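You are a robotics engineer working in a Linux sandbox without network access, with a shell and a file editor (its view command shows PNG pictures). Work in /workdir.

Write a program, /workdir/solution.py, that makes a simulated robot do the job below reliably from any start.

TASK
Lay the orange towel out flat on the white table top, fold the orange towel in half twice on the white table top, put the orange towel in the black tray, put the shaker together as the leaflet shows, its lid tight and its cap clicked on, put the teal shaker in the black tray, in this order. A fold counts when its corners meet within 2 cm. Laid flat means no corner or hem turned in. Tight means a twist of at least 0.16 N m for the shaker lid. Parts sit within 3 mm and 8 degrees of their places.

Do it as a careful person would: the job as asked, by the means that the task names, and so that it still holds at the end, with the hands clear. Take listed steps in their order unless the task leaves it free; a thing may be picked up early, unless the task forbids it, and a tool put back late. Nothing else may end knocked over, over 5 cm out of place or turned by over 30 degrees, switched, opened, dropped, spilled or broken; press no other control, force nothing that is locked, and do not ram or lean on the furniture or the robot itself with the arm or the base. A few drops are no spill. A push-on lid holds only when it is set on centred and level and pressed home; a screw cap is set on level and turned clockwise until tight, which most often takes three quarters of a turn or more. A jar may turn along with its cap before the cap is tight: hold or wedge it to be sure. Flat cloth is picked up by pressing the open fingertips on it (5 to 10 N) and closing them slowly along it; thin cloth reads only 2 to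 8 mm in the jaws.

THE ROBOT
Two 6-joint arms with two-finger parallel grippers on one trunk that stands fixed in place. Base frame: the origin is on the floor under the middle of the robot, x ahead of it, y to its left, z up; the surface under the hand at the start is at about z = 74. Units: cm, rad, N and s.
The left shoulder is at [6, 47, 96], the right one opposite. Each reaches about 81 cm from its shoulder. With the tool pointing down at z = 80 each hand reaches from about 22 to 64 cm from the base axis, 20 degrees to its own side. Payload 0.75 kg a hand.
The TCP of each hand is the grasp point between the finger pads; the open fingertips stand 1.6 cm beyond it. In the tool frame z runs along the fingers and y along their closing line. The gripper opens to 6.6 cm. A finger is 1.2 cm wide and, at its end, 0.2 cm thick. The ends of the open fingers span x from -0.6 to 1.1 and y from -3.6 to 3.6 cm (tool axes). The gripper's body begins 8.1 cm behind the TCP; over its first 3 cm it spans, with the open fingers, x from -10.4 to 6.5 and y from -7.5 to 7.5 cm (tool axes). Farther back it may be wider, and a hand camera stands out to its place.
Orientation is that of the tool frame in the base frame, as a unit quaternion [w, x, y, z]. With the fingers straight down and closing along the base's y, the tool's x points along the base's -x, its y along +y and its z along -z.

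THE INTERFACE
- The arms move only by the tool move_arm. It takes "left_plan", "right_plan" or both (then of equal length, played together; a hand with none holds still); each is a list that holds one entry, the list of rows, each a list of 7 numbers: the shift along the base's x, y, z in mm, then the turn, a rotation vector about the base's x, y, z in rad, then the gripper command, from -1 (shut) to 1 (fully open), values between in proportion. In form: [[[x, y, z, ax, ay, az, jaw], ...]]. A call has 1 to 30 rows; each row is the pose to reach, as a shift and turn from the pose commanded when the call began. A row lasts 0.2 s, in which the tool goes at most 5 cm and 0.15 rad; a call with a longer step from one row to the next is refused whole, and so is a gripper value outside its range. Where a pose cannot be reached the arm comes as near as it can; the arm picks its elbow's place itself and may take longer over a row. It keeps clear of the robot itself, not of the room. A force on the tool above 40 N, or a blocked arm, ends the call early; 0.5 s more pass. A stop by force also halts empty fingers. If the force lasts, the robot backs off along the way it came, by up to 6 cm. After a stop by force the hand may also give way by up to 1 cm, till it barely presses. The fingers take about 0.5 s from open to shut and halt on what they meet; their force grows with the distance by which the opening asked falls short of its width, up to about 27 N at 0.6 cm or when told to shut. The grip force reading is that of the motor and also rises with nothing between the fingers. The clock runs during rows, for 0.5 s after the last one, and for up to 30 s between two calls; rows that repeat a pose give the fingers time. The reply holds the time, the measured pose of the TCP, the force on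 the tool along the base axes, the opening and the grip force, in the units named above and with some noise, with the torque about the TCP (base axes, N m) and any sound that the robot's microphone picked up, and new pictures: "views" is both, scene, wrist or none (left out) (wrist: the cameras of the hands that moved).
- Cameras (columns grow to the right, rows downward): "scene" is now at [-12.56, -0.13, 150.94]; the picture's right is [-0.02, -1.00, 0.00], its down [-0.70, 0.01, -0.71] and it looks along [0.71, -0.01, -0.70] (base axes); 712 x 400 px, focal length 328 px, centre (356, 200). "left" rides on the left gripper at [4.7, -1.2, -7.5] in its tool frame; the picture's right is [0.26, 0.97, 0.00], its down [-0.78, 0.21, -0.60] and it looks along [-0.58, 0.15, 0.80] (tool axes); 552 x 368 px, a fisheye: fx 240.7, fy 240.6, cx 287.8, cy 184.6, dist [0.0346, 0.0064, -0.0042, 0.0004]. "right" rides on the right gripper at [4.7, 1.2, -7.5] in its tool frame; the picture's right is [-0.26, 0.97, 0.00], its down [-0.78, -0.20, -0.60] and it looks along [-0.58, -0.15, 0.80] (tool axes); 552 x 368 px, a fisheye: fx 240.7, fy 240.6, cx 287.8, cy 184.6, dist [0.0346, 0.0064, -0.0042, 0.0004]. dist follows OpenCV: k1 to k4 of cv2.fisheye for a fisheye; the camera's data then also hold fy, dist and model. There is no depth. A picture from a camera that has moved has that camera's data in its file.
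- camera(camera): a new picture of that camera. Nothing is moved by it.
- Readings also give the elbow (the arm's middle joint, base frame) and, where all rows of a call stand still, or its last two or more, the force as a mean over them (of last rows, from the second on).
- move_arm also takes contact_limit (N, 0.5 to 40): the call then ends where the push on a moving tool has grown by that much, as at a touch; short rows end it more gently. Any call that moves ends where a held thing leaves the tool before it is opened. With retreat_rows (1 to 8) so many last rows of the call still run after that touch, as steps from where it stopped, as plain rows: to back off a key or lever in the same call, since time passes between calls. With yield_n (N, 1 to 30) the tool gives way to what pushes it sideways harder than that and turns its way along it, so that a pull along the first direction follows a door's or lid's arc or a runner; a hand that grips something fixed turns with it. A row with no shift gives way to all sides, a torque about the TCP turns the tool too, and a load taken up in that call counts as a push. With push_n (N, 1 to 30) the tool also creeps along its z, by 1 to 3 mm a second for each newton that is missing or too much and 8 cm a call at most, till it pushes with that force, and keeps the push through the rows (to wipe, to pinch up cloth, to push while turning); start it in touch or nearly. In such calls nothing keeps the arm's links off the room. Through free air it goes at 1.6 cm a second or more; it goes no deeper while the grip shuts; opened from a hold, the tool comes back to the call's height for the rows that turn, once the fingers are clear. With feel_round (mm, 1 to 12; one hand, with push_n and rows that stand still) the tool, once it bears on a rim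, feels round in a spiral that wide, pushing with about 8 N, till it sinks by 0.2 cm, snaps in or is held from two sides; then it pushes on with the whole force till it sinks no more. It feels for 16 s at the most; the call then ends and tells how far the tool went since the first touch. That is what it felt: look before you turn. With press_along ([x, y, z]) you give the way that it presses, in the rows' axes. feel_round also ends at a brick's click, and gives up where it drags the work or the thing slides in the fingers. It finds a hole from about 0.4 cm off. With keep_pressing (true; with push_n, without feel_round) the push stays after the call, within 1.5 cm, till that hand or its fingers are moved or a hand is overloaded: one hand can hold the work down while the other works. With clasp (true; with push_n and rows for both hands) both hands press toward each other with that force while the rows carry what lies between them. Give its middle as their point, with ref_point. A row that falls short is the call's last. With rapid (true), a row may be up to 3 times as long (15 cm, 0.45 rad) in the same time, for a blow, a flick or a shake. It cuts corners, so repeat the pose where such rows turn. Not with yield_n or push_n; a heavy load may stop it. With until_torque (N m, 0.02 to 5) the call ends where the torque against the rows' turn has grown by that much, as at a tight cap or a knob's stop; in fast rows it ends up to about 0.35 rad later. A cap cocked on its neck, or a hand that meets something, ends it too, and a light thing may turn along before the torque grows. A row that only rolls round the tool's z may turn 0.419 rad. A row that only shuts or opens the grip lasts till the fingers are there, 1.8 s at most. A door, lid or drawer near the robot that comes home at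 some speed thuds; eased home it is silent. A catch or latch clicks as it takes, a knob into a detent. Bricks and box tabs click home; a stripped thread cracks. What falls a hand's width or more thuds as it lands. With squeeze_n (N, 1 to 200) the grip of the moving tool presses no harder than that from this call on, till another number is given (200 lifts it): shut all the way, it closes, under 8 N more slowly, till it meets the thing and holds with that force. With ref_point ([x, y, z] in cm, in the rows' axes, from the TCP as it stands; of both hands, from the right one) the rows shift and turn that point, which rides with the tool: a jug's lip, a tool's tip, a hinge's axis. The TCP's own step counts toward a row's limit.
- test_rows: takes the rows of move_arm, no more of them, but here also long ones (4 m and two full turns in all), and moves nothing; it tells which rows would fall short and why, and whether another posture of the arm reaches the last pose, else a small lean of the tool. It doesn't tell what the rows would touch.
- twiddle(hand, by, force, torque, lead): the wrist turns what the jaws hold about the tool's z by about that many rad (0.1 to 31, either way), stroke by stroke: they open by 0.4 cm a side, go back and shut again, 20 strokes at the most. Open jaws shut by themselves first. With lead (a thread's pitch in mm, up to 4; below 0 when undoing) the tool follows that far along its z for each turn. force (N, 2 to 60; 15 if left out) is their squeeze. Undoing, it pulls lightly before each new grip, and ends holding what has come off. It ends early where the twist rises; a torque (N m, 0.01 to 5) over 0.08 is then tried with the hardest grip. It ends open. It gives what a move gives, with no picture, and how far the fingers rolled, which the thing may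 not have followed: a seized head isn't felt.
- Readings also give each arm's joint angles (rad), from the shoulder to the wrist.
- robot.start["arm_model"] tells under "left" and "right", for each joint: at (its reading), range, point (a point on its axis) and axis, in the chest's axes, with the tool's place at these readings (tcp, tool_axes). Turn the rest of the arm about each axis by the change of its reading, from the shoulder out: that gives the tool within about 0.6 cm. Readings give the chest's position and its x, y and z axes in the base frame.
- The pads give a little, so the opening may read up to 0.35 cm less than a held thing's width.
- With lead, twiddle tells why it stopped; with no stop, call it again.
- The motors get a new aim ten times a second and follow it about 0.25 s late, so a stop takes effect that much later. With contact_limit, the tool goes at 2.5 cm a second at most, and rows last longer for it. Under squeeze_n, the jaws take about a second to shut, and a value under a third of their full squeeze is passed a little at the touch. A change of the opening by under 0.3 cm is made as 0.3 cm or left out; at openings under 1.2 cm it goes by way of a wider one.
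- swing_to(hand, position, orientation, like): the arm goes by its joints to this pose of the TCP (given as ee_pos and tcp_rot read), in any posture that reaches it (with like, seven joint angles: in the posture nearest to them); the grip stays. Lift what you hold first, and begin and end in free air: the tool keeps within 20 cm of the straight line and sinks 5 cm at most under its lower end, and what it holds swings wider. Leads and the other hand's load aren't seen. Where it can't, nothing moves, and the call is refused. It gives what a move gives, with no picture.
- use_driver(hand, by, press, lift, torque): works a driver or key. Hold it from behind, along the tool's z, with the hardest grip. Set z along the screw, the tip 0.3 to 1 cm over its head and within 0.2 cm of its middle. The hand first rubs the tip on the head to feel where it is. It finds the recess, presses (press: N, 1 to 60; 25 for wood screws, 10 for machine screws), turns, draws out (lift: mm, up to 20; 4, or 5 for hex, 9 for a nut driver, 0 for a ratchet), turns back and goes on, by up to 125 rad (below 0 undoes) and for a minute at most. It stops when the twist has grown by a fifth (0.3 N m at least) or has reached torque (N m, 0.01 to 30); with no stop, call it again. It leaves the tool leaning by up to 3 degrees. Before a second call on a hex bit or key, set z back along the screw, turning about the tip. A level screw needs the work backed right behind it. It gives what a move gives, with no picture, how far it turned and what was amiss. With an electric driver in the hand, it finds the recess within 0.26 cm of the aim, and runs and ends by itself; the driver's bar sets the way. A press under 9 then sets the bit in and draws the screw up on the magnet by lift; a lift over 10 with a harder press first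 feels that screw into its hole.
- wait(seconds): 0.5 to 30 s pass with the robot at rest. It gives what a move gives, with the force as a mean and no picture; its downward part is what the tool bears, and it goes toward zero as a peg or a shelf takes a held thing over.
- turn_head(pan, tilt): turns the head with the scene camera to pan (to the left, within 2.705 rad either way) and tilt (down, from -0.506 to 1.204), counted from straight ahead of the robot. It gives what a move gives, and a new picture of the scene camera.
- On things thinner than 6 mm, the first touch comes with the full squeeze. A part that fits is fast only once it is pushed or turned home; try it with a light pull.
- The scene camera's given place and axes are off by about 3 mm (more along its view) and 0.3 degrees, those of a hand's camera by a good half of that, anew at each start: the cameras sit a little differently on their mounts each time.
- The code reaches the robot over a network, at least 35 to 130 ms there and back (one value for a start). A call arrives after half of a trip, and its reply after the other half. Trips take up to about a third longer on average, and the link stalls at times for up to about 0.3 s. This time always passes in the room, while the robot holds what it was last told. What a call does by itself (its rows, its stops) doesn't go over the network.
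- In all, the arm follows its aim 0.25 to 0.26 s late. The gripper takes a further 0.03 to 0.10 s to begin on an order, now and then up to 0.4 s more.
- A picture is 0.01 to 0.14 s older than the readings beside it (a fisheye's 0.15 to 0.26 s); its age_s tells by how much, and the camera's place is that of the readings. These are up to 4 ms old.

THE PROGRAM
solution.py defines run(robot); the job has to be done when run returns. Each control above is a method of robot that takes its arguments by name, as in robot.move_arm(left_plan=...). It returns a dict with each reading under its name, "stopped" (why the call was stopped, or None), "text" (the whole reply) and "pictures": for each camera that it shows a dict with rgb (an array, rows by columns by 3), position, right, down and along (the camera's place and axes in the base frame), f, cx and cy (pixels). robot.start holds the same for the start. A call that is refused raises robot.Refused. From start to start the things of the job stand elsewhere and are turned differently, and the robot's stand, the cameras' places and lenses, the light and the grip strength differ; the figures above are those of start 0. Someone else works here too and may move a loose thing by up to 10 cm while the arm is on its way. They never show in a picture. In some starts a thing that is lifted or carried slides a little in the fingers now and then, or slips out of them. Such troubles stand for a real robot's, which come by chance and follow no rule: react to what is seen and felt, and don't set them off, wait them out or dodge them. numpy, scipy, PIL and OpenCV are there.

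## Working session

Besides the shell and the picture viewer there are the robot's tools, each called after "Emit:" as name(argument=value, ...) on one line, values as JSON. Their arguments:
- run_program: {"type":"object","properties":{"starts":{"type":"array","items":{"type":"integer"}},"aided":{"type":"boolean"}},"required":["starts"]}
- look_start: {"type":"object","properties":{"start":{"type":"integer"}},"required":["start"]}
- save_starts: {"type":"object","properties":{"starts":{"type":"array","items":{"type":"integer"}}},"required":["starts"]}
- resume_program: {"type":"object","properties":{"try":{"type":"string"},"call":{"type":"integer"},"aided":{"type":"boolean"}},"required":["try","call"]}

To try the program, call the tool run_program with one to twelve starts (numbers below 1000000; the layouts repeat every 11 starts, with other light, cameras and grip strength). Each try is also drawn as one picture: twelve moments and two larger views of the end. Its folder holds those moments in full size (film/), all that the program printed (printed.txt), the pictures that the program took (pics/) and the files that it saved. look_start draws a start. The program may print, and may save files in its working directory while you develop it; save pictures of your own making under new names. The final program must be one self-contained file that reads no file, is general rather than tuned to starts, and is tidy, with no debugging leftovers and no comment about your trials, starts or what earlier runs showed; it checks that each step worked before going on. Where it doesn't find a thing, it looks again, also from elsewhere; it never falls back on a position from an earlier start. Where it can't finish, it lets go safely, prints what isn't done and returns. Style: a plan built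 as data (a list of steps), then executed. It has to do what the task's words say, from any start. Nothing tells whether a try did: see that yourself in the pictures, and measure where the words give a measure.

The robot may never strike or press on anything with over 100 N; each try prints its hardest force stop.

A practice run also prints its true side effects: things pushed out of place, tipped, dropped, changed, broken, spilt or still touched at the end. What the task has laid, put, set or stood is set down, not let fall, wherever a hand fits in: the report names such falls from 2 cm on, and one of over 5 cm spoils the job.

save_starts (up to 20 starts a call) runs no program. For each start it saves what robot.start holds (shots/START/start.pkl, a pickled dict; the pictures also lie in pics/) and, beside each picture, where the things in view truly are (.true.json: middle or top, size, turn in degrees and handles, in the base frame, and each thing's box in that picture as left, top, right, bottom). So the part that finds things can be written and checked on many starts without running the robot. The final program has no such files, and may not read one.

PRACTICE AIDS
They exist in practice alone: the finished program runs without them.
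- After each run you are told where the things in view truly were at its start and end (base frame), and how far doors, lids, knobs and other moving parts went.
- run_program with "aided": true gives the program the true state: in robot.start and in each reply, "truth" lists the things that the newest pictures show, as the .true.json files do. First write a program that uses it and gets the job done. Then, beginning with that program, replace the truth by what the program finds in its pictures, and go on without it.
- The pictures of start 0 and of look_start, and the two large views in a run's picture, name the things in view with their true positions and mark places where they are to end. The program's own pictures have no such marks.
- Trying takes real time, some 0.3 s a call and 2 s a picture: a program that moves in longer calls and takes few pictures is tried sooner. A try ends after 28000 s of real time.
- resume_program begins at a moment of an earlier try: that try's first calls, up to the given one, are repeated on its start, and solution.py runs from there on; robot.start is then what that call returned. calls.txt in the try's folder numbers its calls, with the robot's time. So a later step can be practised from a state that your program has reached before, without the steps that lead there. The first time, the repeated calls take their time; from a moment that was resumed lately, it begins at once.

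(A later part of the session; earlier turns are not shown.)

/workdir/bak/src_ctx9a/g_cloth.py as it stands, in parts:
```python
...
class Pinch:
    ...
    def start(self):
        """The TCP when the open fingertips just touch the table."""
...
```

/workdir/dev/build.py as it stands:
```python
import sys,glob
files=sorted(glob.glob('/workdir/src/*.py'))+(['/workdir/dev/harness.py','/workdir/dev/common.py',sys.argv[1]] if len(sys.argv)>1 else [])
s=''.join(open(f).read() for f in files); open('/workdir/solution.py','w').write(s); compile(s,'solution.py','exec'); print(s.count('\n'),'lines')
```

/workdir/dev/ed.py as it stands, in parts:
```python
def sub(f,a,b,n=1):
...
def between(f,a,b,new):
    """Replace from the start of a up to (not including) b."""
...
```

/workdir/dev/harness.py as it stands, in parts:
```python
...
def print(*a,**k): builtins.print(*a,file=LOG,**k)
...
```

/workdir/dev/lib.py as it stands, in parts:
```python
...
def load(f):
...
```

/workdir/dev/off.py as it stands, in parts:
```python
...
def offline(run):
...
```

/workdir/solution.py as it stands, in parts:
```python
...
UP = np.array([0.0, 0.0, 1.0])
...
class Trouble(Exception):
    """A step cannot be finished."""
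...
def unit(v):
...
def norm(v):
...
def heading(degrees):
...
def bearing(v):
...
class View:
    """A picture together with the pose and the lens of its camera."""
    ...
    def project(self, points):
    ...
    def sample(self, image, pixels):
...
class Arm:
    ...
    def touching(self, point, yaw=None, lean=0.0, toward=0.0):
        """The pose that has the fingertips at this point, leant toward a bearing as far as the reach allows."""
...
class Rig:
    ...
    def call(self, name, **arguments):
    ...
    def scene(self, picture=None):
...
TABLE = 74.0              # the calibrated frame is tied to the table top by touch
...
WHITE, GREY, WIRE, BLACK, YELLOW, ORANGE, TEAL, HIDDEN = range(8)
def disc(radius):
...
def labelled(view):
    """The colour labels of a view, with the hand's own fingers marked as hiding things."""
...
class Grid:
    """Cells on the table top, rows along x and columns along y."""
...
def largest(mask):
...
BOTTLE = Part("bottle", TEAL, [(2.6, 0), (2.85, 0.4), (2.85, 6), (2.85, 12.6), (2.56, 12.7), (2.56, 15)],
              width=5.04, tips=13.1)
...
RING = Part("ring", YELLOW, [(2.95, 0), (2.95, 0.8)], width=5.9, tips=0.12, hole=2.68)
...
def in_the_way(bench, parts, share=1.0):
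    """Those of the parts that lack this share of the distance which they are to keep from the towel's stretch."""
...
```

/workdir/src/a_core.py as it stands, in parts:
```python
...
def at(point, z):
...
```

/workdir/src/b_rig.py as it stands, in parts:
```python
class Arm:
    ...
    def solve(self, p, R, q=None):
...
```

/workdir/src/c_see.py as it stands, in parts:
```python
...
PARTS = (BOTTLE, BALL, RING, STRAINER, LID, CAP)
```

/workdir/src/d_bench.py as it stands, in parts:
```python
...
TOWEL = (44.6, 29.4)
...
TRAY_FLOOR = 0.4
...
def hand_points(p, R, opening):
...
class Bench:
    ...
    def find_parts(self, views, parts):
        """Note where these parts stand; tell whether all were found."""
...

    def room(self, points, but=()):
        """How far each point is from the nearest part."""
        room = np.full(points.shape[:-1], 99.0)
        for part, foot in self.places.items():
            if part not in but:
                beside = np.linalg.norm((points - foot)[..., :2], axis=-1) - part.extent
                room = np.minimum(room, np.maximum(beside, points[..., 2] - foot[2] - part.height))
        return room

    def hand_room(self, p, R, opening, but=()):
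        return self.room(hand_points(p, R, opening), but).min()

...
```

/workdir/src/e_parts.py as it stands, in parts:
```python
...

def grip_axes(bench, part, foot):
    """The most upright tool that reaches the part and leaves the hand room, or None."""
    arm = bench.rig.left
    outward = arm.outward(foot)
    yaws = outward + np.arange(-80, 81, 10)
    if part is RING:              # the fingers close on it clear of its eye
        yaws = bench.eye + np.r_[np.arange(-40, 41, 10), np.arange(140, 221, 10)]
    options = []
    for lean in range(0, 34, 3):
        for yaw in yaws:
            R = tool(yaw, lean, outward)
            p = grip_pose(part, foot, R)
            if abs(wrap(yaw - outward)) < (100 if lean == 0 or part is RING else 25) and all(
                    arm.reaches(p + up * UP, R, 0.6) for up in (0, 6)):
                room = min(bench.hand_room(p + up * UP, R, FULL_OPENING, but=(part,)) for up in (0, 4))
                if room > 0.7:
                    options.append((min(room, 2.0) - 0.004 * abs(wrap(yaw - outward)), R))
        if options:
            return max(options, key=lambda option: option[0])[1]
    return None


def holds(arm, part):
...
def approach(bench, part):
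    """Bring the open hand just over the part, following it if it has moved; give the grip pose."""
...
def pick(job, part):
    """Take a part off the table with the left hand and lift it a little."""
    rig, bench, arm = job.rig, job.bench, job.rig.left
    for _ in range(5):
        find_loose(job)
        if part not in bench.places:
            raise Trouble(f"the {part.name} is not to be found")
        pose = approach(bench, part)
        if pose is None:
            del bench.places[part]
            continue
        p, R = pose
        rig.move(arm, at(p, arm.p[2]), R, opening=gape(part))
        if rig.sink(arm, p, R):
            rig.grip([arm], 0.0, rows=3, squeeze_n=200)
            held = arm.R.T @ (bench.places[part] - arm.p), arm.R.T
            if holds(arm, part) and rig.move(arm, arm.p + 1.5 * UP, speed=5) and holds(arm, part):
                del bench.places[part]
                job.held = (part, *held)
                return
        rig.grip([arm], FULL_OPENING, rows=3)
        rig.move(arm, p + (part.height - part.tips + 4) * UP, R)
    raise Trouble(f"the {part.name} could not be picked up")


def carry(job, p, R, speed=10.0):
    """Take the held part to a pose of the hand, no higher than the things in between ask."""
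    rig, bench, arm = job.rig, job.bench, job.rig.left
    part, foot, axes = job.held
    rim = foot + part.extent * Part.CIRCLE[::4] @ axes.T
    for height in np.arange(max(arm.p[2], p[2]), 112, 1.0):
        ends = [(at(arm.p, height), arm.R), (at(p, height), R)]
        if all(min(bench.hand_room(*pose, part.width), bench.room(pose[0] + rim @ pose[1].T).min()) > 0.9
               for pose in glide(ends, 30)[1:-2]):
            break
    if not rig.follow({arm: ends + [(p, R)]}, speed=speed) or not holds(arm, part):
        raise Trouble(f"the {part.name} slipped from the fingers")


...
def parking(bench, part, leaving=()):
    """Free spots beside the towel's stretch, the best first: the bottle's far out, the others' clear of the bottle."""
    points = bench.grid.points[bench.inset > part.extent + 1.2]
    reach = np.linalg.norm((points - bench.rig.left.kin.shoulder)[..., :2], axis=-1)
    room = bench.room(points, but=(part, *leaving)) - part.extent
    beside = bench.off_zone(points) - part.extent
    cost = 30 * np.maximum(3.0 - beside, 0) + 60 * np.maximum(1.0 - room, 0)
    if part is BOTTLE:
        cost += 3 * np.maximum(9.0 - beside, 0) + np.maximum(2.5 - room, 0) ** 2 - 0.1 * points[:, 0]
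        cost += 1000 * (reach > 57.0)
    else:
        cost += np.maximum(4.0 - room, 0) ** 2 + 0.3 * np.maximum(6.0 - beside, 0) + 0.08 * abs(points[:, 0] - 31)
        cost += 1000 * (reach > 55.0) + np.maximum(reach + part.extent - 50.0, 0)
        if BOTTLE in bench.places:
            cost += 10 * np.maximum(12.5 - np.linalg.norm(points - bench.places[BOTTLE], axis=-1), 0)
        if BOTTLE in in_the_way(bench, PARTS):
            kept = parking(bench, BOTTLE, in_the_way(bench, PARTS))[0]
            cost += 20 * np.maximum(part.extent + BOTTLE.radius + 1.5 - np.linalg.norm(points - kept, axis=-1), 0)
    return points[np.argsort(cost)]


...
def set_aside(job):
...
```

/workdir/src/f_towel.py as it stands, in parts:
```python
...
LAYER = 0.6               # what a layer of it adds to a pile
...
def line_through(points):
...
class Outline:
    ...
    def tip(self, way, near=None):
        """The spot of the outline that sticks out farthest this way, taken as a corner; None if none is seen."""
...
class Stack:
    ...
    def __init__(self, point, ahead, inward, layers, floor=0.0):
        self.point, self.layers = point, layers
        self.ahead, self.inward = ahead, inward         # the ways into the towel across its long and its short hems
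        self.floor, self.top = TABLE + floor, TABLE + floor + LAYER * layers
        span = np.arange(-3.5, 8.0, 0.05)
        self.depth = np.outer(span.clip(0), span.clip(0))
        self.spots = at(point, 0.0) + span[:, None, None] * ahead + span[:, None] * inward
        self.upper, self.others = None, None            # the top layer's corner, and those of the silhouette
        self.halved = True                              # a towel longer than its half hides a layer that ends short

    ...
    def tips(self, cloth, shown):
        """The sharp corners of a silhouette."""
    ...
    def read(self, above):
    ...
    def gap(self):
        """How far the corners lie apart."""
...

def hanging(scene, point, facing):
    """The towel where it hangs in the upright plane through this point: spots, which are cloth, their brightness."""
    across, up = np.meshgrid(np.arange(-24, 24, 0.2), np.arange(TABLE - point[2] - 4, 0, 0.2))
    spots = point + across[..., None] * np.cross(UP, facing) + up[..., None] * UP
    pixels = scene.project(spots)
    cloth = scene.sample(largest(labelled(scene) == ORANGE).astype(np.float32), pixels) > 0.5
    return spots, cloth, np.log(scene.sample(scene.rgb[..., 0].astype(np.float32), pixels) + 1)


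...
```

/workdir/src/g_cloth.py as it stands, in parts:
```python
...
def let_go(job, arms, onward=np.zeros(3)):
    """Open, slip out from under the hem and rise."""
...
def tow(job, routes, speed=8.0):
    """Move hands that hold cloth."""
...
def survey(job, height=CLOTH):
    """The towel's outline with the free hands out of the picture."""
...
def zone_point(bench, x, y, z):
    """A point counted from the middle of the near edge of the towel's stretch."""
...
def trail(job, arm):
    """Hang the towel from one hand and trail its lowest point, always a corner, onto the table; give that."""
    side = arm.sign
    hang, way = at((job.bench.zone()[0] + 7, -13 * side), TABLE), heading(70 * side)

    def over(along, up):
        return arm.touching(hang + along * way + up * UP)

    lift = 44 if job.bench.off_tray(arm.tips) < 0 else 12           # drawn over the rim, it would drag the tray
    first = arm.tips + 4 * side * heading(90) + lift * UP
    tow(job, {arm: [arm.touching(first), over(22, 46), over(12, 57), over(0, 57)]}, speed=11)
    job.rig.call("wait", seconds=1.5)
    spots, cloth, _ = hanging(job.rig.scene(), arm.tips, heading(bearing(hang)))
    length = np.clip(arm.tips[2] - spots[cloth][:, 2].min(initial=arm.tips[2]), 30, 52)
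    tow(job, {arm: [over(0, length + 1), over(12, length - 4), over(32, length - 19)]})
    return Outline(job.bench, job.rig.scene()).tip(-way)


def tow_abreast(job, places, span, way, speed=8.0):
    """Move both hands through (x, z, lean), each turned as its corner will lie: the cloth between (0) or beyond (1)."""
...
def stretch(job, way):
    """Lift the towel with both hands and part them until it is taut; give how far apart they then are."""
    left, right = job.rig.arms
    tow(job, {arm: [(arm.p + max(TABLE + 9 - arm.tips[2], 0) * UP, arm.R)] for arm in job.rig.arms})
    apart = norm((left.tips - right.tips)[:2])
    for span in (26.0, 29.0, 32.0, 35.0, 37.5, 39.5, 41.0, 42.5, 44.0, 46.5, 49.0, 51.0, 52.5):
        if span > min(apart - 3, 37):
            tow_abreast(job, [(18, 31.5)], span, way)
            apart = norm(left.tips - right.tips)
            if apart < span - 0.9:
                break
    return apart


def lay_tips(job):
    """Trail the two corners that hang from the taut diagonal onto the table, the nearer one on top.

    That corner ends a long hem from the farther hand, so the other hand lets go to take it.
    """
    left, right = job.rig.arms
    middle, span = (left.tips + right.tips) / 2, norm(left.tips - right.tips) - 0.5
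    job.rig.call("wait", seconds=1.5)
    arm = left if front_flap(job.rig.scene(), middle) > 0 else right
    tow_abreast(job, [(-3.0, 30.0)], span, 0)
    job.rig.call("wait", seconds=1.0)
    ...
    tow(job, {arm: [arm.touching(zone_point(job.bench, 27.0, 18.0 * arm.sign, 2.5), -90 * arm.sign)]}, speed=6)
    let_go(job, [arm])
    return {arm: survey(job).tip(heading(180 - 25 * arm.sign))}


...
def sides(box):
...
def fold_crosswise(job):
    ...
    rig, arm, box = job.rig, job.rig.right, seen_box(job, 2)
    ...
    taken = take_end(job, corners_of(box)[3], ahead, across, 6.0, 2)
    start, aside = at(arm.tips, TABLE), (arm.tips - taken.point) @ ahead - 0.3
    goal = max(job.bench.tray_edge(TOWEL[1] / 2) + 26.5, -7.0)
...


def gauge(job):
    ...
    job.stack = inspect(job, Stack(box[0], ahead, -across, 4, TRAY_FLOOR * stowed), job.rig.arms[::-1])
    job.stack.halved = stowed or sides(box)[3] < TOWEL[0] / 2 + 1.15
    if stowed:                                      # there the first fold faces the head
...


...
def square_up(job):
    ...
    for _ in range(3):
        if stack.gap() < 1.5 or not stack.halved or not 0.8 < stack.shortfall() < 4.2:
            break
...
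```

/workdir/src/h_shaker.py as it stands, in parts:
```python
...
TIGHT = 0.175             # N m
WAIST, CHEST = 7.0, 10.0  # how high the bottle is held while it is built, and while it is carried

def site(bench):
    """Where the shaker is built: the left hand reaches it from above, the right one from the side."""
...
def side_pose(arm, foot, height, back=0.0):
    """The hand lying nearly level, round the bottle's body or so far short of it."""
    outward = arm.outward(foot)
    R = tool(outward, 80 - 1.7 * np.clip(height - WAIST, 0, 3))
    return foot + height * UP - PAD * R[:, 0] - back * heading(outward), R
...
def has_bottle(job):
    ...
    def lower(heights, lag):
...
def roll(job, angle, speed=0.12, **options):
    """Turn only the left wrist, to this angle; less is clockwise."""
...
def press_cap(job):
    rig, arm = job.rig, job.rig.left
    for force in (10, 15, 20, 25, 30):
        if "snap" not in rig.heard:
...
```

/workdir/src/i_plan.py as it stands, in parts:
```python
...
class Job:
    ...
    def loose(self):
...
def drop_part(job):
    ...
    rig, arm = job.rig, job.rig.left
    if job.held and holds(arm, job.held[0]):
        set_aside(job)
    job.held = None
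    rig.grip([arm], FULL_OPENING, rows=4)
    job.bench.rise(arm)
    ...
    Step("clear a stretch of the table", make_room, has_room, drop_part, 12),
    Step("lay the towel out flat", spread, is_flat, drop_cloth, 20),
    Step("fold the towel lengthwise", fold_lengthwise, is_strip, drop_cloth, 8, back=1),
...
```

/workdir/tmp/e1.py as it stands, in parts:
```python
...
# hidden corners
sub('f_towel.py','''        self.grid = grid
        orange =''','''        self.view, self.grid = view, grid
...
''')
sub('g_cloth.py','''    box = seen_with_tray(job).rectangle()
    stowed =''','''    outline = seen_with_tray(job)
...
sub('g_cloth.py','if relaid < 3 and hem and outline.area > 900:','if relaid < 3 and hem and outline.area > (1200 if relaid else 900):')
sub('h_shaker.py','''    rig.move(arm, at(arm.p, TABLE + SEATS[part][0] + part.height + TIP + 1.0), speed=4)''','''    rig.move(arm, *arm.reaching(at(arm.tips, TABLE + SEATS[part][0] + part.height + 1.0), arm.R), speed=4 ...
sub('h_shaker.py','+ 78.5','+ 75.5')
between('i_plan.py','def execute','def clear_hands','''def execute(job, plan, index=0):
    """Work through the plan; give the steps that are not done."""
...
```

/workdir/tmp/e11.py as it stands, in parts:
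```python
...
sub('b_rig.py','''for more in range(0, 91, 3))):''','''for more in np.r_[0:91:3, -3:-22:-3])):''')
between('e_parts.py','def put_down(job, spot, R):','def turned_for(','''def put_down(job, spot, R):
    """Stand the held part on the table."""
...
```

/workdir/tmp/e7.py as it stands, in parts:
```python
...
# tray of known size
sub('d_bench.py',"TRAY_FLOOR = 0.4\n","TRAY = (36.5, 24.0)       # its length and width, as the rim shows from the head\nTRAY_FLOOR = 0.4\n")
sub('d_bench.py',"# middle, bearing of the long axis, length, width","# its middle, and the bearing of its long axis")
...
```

```bash
cd /workdir && cat > tmp/p60.py <<'EOF'
import sys
sys.path.insert(0,'/workdir/dev')
from ed import *
# 1 ring modelled exactly for the hand
between('d_bench.py','    def room(self, points, but=()):','    def hand_room','''    def room(self, points, but=(), roughly=False):
        """How far each point is from the nearest part; roughly, the ring's eye may point any way."""
        room = np.full(points.shape[:-1], 99.0)
        for part, foot in self.places.items():
            discs = [(foot, part.extent)]
            if part is RING and not roughly:
                discs = [(foot, part.radius), (foot + 4.1 * heading(self.eye), 1.3)]
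            for middle, radius in discs if part not in but else ():
                beside = np.linalg.norm((points - middle)[..., :2], axis=-1) - radius
                room = np.minimum(room, np.maximum(beside, points[..., 2] - foot[2] - part.height))
        return room

''')
sub('e_parts.py','room = bench.room(points, but=(part, *leaving)) - part.extent','room = bench.room(points, but=(part, *leaving), roughly=True) - part.extent')
sub('e_parts.py','''def grip_axes(bench, part, foot):
    """The most upright tool that reaches the part and leaves the hand room, or None."""''','''def grip_axes(bench, part, foot, gone=()):
    """The most upright tool that reaches the part and leaves the hand room, or None."""''')
sub('e_parts.py','but=(part,)) for up in (0, 4))','but=(part, *gone)) for up in (0, 4))')
sub('e_parts.py','''            raise Trouble(f"the {part.name} is not to be found")
        pose = approach(bench, part)
''','''            raise Trouble(f"the {part.name} is not to be found")
        if grip_axes(bench, part, bench.places[part]) is None:
            unblock(job, part)
            continue
        pose = approach(bench, part)
''')
sub('e_parts.py','''def carry(job, p, R, speed=10.0):''','''def unblock(job, part):
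    """Set aside the neighbour that keeps the hand from this part."""
    bench, foot = job.bench, job.bench.places[part]
    others = [other for other in job.loose() if other in bench.places and other is not part
              and not (other is BOTTLE and (job.fitted or has_bottle(job)))]
    for other in sorted(others, key=lambda other: norm(bench.places[other] - foot)):
        if all(grip_axes(bench, *asked) is not None for asked in ((part, foot, [other]), (other, bench.places[other]))):
            pick(job, other)
            return set_aside(job)
    raise Trouble(f"the hand cannot get at the {part.name}")


def carry(job, p, R, speed=10.0):''')
# 2
sub('i_plan.py','''    if job.held and holds(arm, job.held[0]):
        set_aside(job)
''','''    if job.held and holds(arm, job.held[0]):
        job.bench.rise(arm, speed=4)              # off the bottle, if it sits there
        set_aside(job)
''')
sub('h_shaker.py','for force in (10, 15, 20, 25, 30):','for force in (12, 18, 23, 28, 32, 36, 40):')
# 3
sub('h_shaker.py','WAIST, CHEST = 7.0, 10.0  #','WAIST, CHEST = 7.0, 9.0   #')
sub('h_shaker.py','80 - 1.7 * np.clip(height - WAIST, 0, 3)','80 - 2.5 * np.clip(height - WAIST, 0, 2)')
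# 4
between('f_towel.py','def hanging(scene, point, facing):',None,'''def upright(point, facing):
    """Spots in the upright plane under this point, in rows from the bottom and in columns from the right."""
    across, up = np.meshgrid(np.arange(-24, 24, 0.2), np.arange(TABLE - point[2] - 4, 0, 0.2))
    return point + across[..., None] * np.cross(UP, facing) + up[..., None] * UP


def cloth_at(scene, spots):
    return scene.sample(largest(labelled(scene) == ORANGE).astype(np.float32), scene.project(spots)) > 0.5


def notch_in(cloth):
    """The rim of a silhouette from its deepest notch that opens toward the first row; None if it has none."""
    rims = cv2.findContours(cloth.astype(np.uint8), cv2.RETR_EXTERNAL, cv2.CHAIN_APPROX_NONE)[0]
    rim = max(rims, key=len)[:, 0].astype(float)
    hull = np.sort(cv2.convexHull(rim.astype(np.float32), returnPoints=False)[:, 0])
    depths = np.zeros(len(rim))
    for a, b in zip(hull, np.r_[hull[1:], hull[0] + len(rim)]):
        bay = np.arange(a, b + 1) % len(rim)
        inward = np.cross(np.r_[rim[bay[-1]] - rim[a], 0.0], UP)[:2]
        if inward[1] > 0.6 * norm(inward):
            depths[bay] = (rim[bay] - rim[a]) @ unit(inward)
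    return np.roll(rim, -np.argmax(depths), 0) if depths.max() > 3 else None


def left_lead(scene, spots):
    """How plainly the left one of the two flaps under the taut diagonal is in front; below 0 if the right one is.

    The front flap's hem runs on as a line beyond the notch between the two tips.
    """
    cloth = cloth_at(scene, spots)
    rim = notch_in(cloth)
    if rim is None:
        return 0.1 * np.sign(np.argwhere(cloth)[0, 1] - cloth.shape[1] / 2)
    light = np.log(scene.sample(scene.rgb[..., 0].astype(np.float32), scene.project(spots)) + 1)
    rise, run = np.gradient(cv2.GaussianBlur(light, (0, 0), 1.0)) * cv2.erode(cloth.astype(np.uint8), disc(3))
    steps, offsets = np.arange(5, 30), np.arange(-4, 5)[:, None]

    def crease(start, way):
        dx, dy, _ = heading(way)
        cells = [start[1] + steps * dy + offsets * dx, start[0] + steps * dx - offsets * dy]
        return np.ptp(np.median(ndimage.map_coordinates(rise * dx - run * dy, cells, order=1), 1))

    notch, strengths = np.r_[rim[0], 0.0], []
    for hem in sorted((rim[4:22], rim[-21:-3]), key=lambda hem: -hem[:, 0].mean()):
        middle, way, _ = line_through(np.c_[hem, np.zeros(len(hem))])
        onward = way * ((notch - middle) @ way)
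        strengths.append(max(crease(middle + onward, bearing(onward) + off) for off in range(-12, 13, 2)) + 0.002)
    return np.log(strengths[0] / strengths[1])
''')
sub('g_cloth.py','''    spots, cloth, _ = hanging(job.rig.scene(), arm.tips, heading(bearing(hang)))
    length = np.clip(arm.tips[2] - spots[cloth][:, 2].min(initial=arm.tips[2]), 30, 52)
''','''    spots = upright(arm.tips, heading(bearing(hang)))
    length = np.clip(arm.tips[2] - spots[cloth_at(job.rig.scene(), spots)][:, 2].min(initial=arm.tips[2]), 30, 52)
''')
between('g_cloth.py','''    left, right = job.rig.arms
    middle, span = (left.tips + right.tips) / 2''','''    let_go(job, [arm])
    return {arm: survey(job).tip(heading(180 - 25''','''    def lower(arm):
        tow(job, {arm: [arm.touching(zone_point(job.bench, 27.0, 18.0 * arm.sign, 2.5), -90 * arm.sign)]}, speed=6)

    rig, (left, right) = job.rig, job.rig.arms
    middle, span = (left.tips + right.tips) / 2, norm(left.tips - right.tips) - 0.5
    rig.call("wait", seconds=1.5)
    lead = left_lead(rig.scene(), upright(middle, heading(0)))
    tow_abreast(job, [(-3.0, 30.0)], span, 0)
    rig.call("wait", seconds=1.0)
    tow_abreast(job, [(-2.5, 25.0), (7.0, 20.5), (20.0, 13.5)], span, 0)
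    arm = left if lead > 0 else right
    lower(arm)
    lying = Grid(middle[0] + np.array([-22, 12]), middle[1] + np.array([-24, 24]), 0.2).points + LAYER * UP
    if (lead + left_lead(rig.scene(), lying)) * arm.sign < 0:       # lying, the flaps show more plainly
        tow_abreast(job, [(22.0, 12.0)], span - 2.0, 0, speed=6)
        arm = rig.other(arm)
        lower(arm)
''')
# 5, 6
sub('g_cloth.py','stowed or sides(box)[3] < TOWEL[0] / 2 + 1.15','stowed or -1.3 < sides(box)[3] - TOWEL[0] / 2 < 1.15')
sub('g_cloth.py','(arm.tips - taken.point) @ ahead - 0.3','(arm.tips - taken.point) @ ahead - 0.6')
sub('g_cloth.py','if stack.gap() < 1.5 or','if stack.gap() < 1.6 or')
sub('f_towel.py',"# a towel longer than its half hides a layer that ends short","# a pile that is not half the towel long hides a stray layer")
EOF
python3 tmp/p60.py && python3 dev/build.py && python3 dev/names.py; awk 'length>120' solution.py; cat dev/lib.py | head -30
cat > tmp/k14.py <<'EOF'
exec(open('/workdir/dev/lib.py').read())
D=pickle.load(open('/workdir/tmp/k12.pkl','rb'))
LAB='R?RRLLLRRLRRRRRRLR?RLRRR?RRRL??LRL?R'
for (s,k,m,a,w),lab in zip(D,LAB):
    a,w=View(*a),View(*w)
    g=Grid(m[0]+np.array([-22,12]),m[1]+np.array([-24,24]),0.2).points+LAYER*UP
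    h,l=left_lead(a,upright(m,heading(0))),left_lead(w,g)
    print(s,k,lab,round(h,2),round(l,2),'' if lab=='?' or (h+l>0)==(lab=='L') else 'WRONG')
EOF
python3 tmp/k14.py; for s in 58 59 60 61 62 63 64 65 66 67 68 69; do echo $s $(grep -c 'done: lay' runs/059_start$s/printed.txt) $(tail -1 runs/059_start$s/calls.txt | cut -c1-30); done
```

```text
2666 lines
undefined x in top
undefined y in top
undefined z in top
undefined way in top
import glob,pickle,json,time,numpy as np
np.set_printoptions(precision=2, suppress=True, linewidth=170)
exec(''.join(open(f).read() for f in sorted(glob.glob('/workdir/src/*.py'))))
def load(f):
    d=pickle.load(open(f,'rb')); v=View(d['picture'],d['p'],d['R'],d.get('hand')); v.extra=d; return v
def shot(n,cam='scene'):
    s=pickle.load(open(f'/workdir/shots/{n}/start.pkl','rb')); v=View(s['pictures'][cam])
    T={t['name']:t for t in json.load(open(f'/workdir/shots/{n}/pics/000_{cam}.true.json'))['things']}
    return v,T
def save(name,im): cv2.imwrite('/workdir/tmp/'+name,im[:,:,::-1] if im.ndim==3 else im)
def mosaic(ims,cols):
    H=max(i.shape[0] for i in ims);W=max(i.shape[1] for i in ims); rows=(len(ims)+cols-1)//cols
    M=np.zeros((rows*H,cols*W,3),np.uint8)
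    for k,i in enumerate(ims): M[k//cols*H:k//cols*H+i.shape[0],k%cols*W:k%cols*W+i.shape[1]]=i if i.ndim==3 else i[...,None]
    return M
PAL=np.array([(255,255,255),(150,150,150),(255,0,255),(0,0,0),(255,230,0),(255,110,0),(0,160,160),(0,0,200)],np.uint8)
def draw(im,v,part,foot,axes=np.eye(3),col=(255,0,0),z=1):
    m=part.mask(v,foot,axes,np.zeros(2,int),np.array(v.rgb.shape[1::-1]),z)
    cs,_=cv2.findContours(m,cv2.RETR_LIST,cv2.CHAIN_APPROX_NONE); cv2.drawContours(im,cs,-1,col,1); return im
NAMES={'teal shaker':BOTTLE,'whisk ball':BALL,'carry ring':RING,'yellow strainer':STRAINER,'shaker lid':LID,'spout cap':CAP}
def true_foot(t):
    c=at(t['centre'],t['foot_top_z'][0])
    return c-1.2*heading(t['yaw']) if t['name']=='carry ring' else c
class _Unp(pickle.Unpickler):
    def persistent_load(s, n): return globals()[n]
def ck(path): return _Unp(open('/workdir/runs/'+path,'rb')).load()[0]
def pic(path):
    d=json.load(open(path[:-4]+'.json')); d=dict(d.get('camera',d)); d['rgb']=cv2.imread(path)[:,:,::-1].copy(); return d
def calviews(run,name='room'):
    """The 17 calibration views of a run, calibrated."""
59 232 R -0.74 -0.89 
59 305 ? 1.05 -0.31 
59 436 R -0.71 -1.97 
59 532 R -1.79 -2.08 
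59 605 L 0.4 1.17 
59 677 L 0.32 0.52 
59 748 L 1.42 1.4 
60 191 R -2.52 -3.01 
61 187 R -1.06 -1.3 
61 264 L 1.26 1.36 
62 191 R -1.33 -2.16 
63 193 R -1.17 -1.89 
63 449 R -0.57 -1.51 
64 221 R -1.5 -1.88 
65 208 R -1.32 -1.79 
66 233 R -1.39 -2.71 
66 509 L 1.22 2.61 
67 193 R -0.92 -2.68 
67 364 ? -0.14 0.1 
67 428 R -1.11 -1.42 
67 501 L 0.8 1.41 
68 195 R -0.83 -1.69 
69 242 R -0.7 -1.93 
69 436 R -2.28 -2.64 
69 526 ? 1.22 0.7 
69 597 R -0.87 2.69 WRONG
69 668 R -0.4 -2.32 
69 738 R 0.65 -1.7 
69 805 L 1.59 1.95 
69 1033 ? -0.77 -0.58 
69 1103 ? 0.1 -1.42 
69 1198 L 1.08 2.1 
69 1271 R 0.0 -0.1 
69 1374 L 1.66 1.48 
69 1474 ? -0.68 -1.64 
69 1544 R -0.7 -2.09 
58 1 384 549.5 s move_arm
59 1 1380 2910.1 s move_arm
60 1 684 1327.9 s camera
61 1 754 1435.4 s camera
62 1 706 1326.9 s camera
63 2 898 1819.8 s camera
64 1 715 1344.2 s camera
65 1 694 1310.4 s camera
66 2 989 1966.5 s camera
67 2 973 1946.1 s camera
68 1 720 1323.4 s camera
69 3 1616 3671.1 s camera
```

```bash
cd /workdir && cat > tmp/k15.py <<'EOF'
exec(open('/workdir/dev/off.py').read())
for n in range(58,69):
    job=offline('059_start%d'%n); b=job.bench; arm=job.rig.right
    b.find_parts(job.views,PARTS)
    ok={p.name:grip_axes(b,p,f) is not None for p,f in b.places.items()}
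    mid,along=b.tray; out=[]
    for x in (7,10,13):
        for y in (-5,0,5):
            spot=at(mid+x*heading(along)+y*heading(along+90),TABLE+TRAY_FLOOR)
            r=[]
            for up in (5,1,-0.7):
                p,R=side_pose(arm,spot+up*UP,CHEST)
                away=p-arm.kin.shoulder
                q=None
                for q5 in (0,1.5,-1.5,2.5,-2.5):
                    q=arm.solve(p,R,np.array([-arm.sign*np.arctan2(away[1],away[0]),0.0,1.3,0,-0.5,q5]))
                    if q is not None: break
                r.append(q is not None)
            out.append(''.join('ny'[int(k)] for k in r))
    s=site(b); r=[]
    for h,up in ((CHEST,0),(CHEST,1.5),(CHEST,5)):
        p,R=side_pose(arm,s+up*UP,h); away=p-arm.kin.shoulder
        r.append(any(arm.solve(p,R,np.array([-arm.sign*np.arctan2(away[1],away[0]),0.0,1.3,0,-0.5,q5])) is not None for q5 in (0,1.5,-1.5,2.5,-2.5)))
    print(n,[k for k,v in ok.items() if not v],out,r, hand_points(*side_pose(arm,s,CHEST),5.7)[:,2].min().round(1))
EOF
python3 tmp/k15.py; python3 -c "import solution"
```

```text
58 ['cap'] ['yyy', 'yyy', 'yyy', 'yyy', 'yyy', 'yyy', 'yyy', 'yyy', 'yyy'] [True, True, True] 79.1
59 [] ['yyy', 'yyy', 'yyy', 'yyy', 'yyy', 'yyy', 'yyy', 'yyy', 'yyy'] [True, True, True] 79.1
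60 [] ['yyy', 'yyy', 'yyy', 'yyy', 'yyy', 'yyy', 'yyy', 'yyy', 'yyy'] [True, True, True] 79.1
61 [] ['yyy', 'yyy', 'yyy', 'yyy', 'yyy', 'yyy', 'yyy', 'yyy', 'yyy'] [True, True, True] 79.1
62 ['ball'] ['yyy', 'yyy', 'yyy', 'yyy', 'yyy', 'yyy', 'yyy', 'yyy', 'yyy'] [True, True, True] 79.1
63 ['cap'] ['yyy', 'yyy', 'yyy', 'yyy', 'yyy', 'yyy', 'yyy', 'yyy', 'yyy'] [True, True, True] 79.1
64 [] ['yyy', 'yyy', 'yyy', 'yyy', 'yyy', 'yyy', 'yyy', 'yyy', 'yyy'] [True, True, True] 79.1
65 [] ['yyy', 'yyy', 'yyy', 'yyy', 'yyy', 'yyy', 'yyy', 'yyy', 'yyy'] [True, True, True] 79.1
66 [] ['yyy', 'yyy', 'yyy', 'yyy', 'yyy', 'yyy', 'yyy', 'yyy', 'yyy'] [True, True, True] 79.1
67 ['ball'] ['yyy', 'yyy', 'yyy', 'yyy', 'yyy', 'yyy', 'yyy', 'yyy', 'yyy'] [True, True, True] 79.1
68 ['ball', 'cap'] ['yyy', 'yyy', 'yyy', 'yyy', 'yyy', 'yyy', 'yyy', 'yyy', 'yyy'] [True, True, True] 79.1
```

```bash
cd /workdir && cat > tmp/k16.py <<'EOF'
exec(open('/workdir/dev/off.py').read())
def pick(job,part): print('   pick',part.name)
def set_aside(job): print('   aside')
for n in (58,62,63,67,68):
    job=offline('059_start%d'%n); b=job.bench
    b.find_parts(job.views,PARTS)
    for p,f in b.places.items():
        t=time.time()
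        if grip_axes(b,p,f) is None:
            print(n,p.name,round(time.time()-t,1), [q.name for q in in_the_way(b,PARTS)])
            try: unblock(job,p)
            except Trouble as e: print('   ',e)
            print('   ',round(time.time()-t,1))
EOF
python3 tmp/k16.py; mkdir -p bak/ctx15 && cp -r src solution.py bak/ctx15/
```

```text
58 cap 0.2 ['bottle', 'ball', 'lid', 'cap']
   pick bottle
   aside
    0.3
62 ball 0.2 ['bottle', 'ball', 'cap']
   pick bottle
   aside
    0.2
63 cap 0.2 ['bottle', 'ball', 'cap']
   pick bottle
   aside
    0.3
67 ball 0.2 ['bottle', 'ball', 'cap']
   pick bottle
   aside
    0.2
68 ball 0.2 ['bottle', 'ball', 'cap']
   pick bottle
   aside
    0.2
68 cap 0.2 ['bottle', 'ball', 'cap']
   pick bottle
   aside
    0.3
```

```bash
cd /workdir && cat tmp/k2.py | head -40; echo ------; cat tmp/k4.py | head -40
```

```text
exec(open('/workdir/dev/off.py').read())
import sys
ims=[]
for s in (59,60,61,62,63,64,65,66,67,68):
    job=offline('059_start%d'%s); F=job.F; b=job.bench
    # right pictures with horizontal camera
    rs=[k for k,c,f in F if c=='right' and json.load(open(f[:-4]+'.json'))['along'][2]>0]
    out=[]
    b.places[BOTTLE]=site(b)
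    sk=max(k for k,c,f in F if c=='scene' and k<rs[0]); v=job.view(sk); foot=b.spot_again(BOTTLE,v); out.append('scene %d %s %.0f'%(sk,foot[:2],print_bearing(v,foot)))
    for k in rs[:3]:
        v=job.view(k,side=True); foot=b.spot_again(BOTTLE,v)
        if foot is None: out.append('none'); continue
        pb=print_bearing(v,foot); out.append('%d %s pb %.0f (rel %.0f)'%(k,foot[:2],pb,wrap(pb-bearing(v.p-foot))))
        bearings, heights = pb + np.arange(-80, 81,0.5), np.arange(0.5, 14, 0.05)
        wall = foot + BOTTLE.radius * np.array([heading(x) for x in bearings]) + heights[::-1, None, None] * UP
        im=v.sample(v.rgb,v.project(wall)).copy(); im[:,160]=(255,0,0); im=im[:,40:-40].copy(); cv2.putText(im,'%d %d'%(s,k),(2,14),0,.5,(255,255,0),1)
        if k!=rs[0]: ims.append(im)
    es=[]
    for k,c,f in F:
        if c=='left' and k>rs[2]:
            d=json.load(open(f[:-4]+'.json'))
            if norm(np.array(d['position'])[:2]-foot[:2])<7.5 and d['position'][2]>96:
                v=job.view(k); y=labelled(v)==YELLOW
                e=ring_eye(v,foot+12.75*UP); 
                eyes = foot + 13.15 * UP + 4.1 * heading(e) + 1.05 * Part.CIRCLE
                cov=v.sample(y.astype(np.float32),v.project(eyes[None])).mean()
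                es.append('%d:%.0f(%.1f)'%(k,e,cov))
    print(s,' | '.join(out)); print('     ',' '.join(es))
save('k2.png',mosaic(ims,8))
------
exec(open('/workdir/dev/off.py').read())
ims=[]
E={59:(1099,1109,-129),60:(526,536,-102),61:(582,593,-149),62:(539,550,-136),63:(750,760,-131),64:(559,569,-124),65:(518,528,-101),66:(852,862,-141),67:(824,834,-127),68:(518,528,-83)}
def eye2(view,foot,axes=np.eye(3)):
    yellow = (labelled(view) == YELLOW).astype(np.float32)
    bearings = np.arange(-180, 180, 0.5)
    eyes = foot + np.array([0.4 * UP + 4.1 * heading(b) + 1.05 * Part.CIRCLE for b in bearings])@axes.T
    cover = view.sample(yellow, view.project(eyes)).mean(1)
    return float(bearings[np.argmax(ndimage.gaussian_filter1d(cover, 6.0, mode="wrap"))])
for s,(ke,ka,pb) in E.items():
    job=offline('059_start%d'%s); F=job.F; b=job.bench
    ks=[k for k,c,f in F if c=='left' and k<=ke][-(4 if s==66 else 3):]
    out=[]
    ve=job.view(ke,opening=5.8); yaw_e=bearing(-ve.hand[1][:,0])
    for k in ks:
        v=job.view(k,opening=5.8); p,R,_=v.hand
        foot=p+R@[PAD,0,TIP+0.1]
        sh=np.c_[R.T,np.zeros((3,3))]
        f1,a1=RING.fit(v,foot,np.eye(3),sh[:2],reach=0.7,fine=0.01)
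        tipping = np.r_[-np.cross(0.3 * R[:, 1], RING.tips * UP), 0.3 * R[:, 1]]
        f2,a2=RING.fit(v,f1,a1,np.vstack([sh,tipping]),reach=1.0,fine=0.01)
        d=yaw_e-bearing(-R[:,0])
        out.append('%d: %.1f %.1f tip %.0f (rel %.0f, lean %.0f)'%(k,wrap(ring_eye(v,f1)+d),wrap(eye2(v,f2,a2)+d),np.degrees(norm(logm(a2))),wrap(ring_eye(v,f1)-bearing(-R[:,0])),np.degrees(np.arccos(-R[2,2]))))
    va=job.view(ka); f=RING.fit(va,at(f2,TABLE+12.75),reach=0.8)[0]; m=BOTTLE.fit(job.view(ka),at(f2,TABLE),reach=0.8)[0]
    print(s,'want %.1f'%(pb+75.5),' | '.join(out),'-> after',eye2(va,f),eye2(va,m+12.75*UP))
    for v in (ve,va):
        c=v.project(f2).astype(int); im=v.rgb[max(c[1]-130,0):c[1]+130,c[0]-130:c[0]+130].copy(); cv2.putText(im,'%d'%(s),(2,14),0,.5,(255,0,0),1); ims.append(im)
save('k2.png',mosaic(ims,7))
```

```bash
cd /workdir && sed -i 's/spread, is_flat, drop_cloth, 20)/spread, is_flat, drop_cloth, 16)/' src/i_plan.py && python3 dev/build.py && python3 -c "import solution" && cp -r src solution.py bak/ctx15/
```

```text
2666 lines
```

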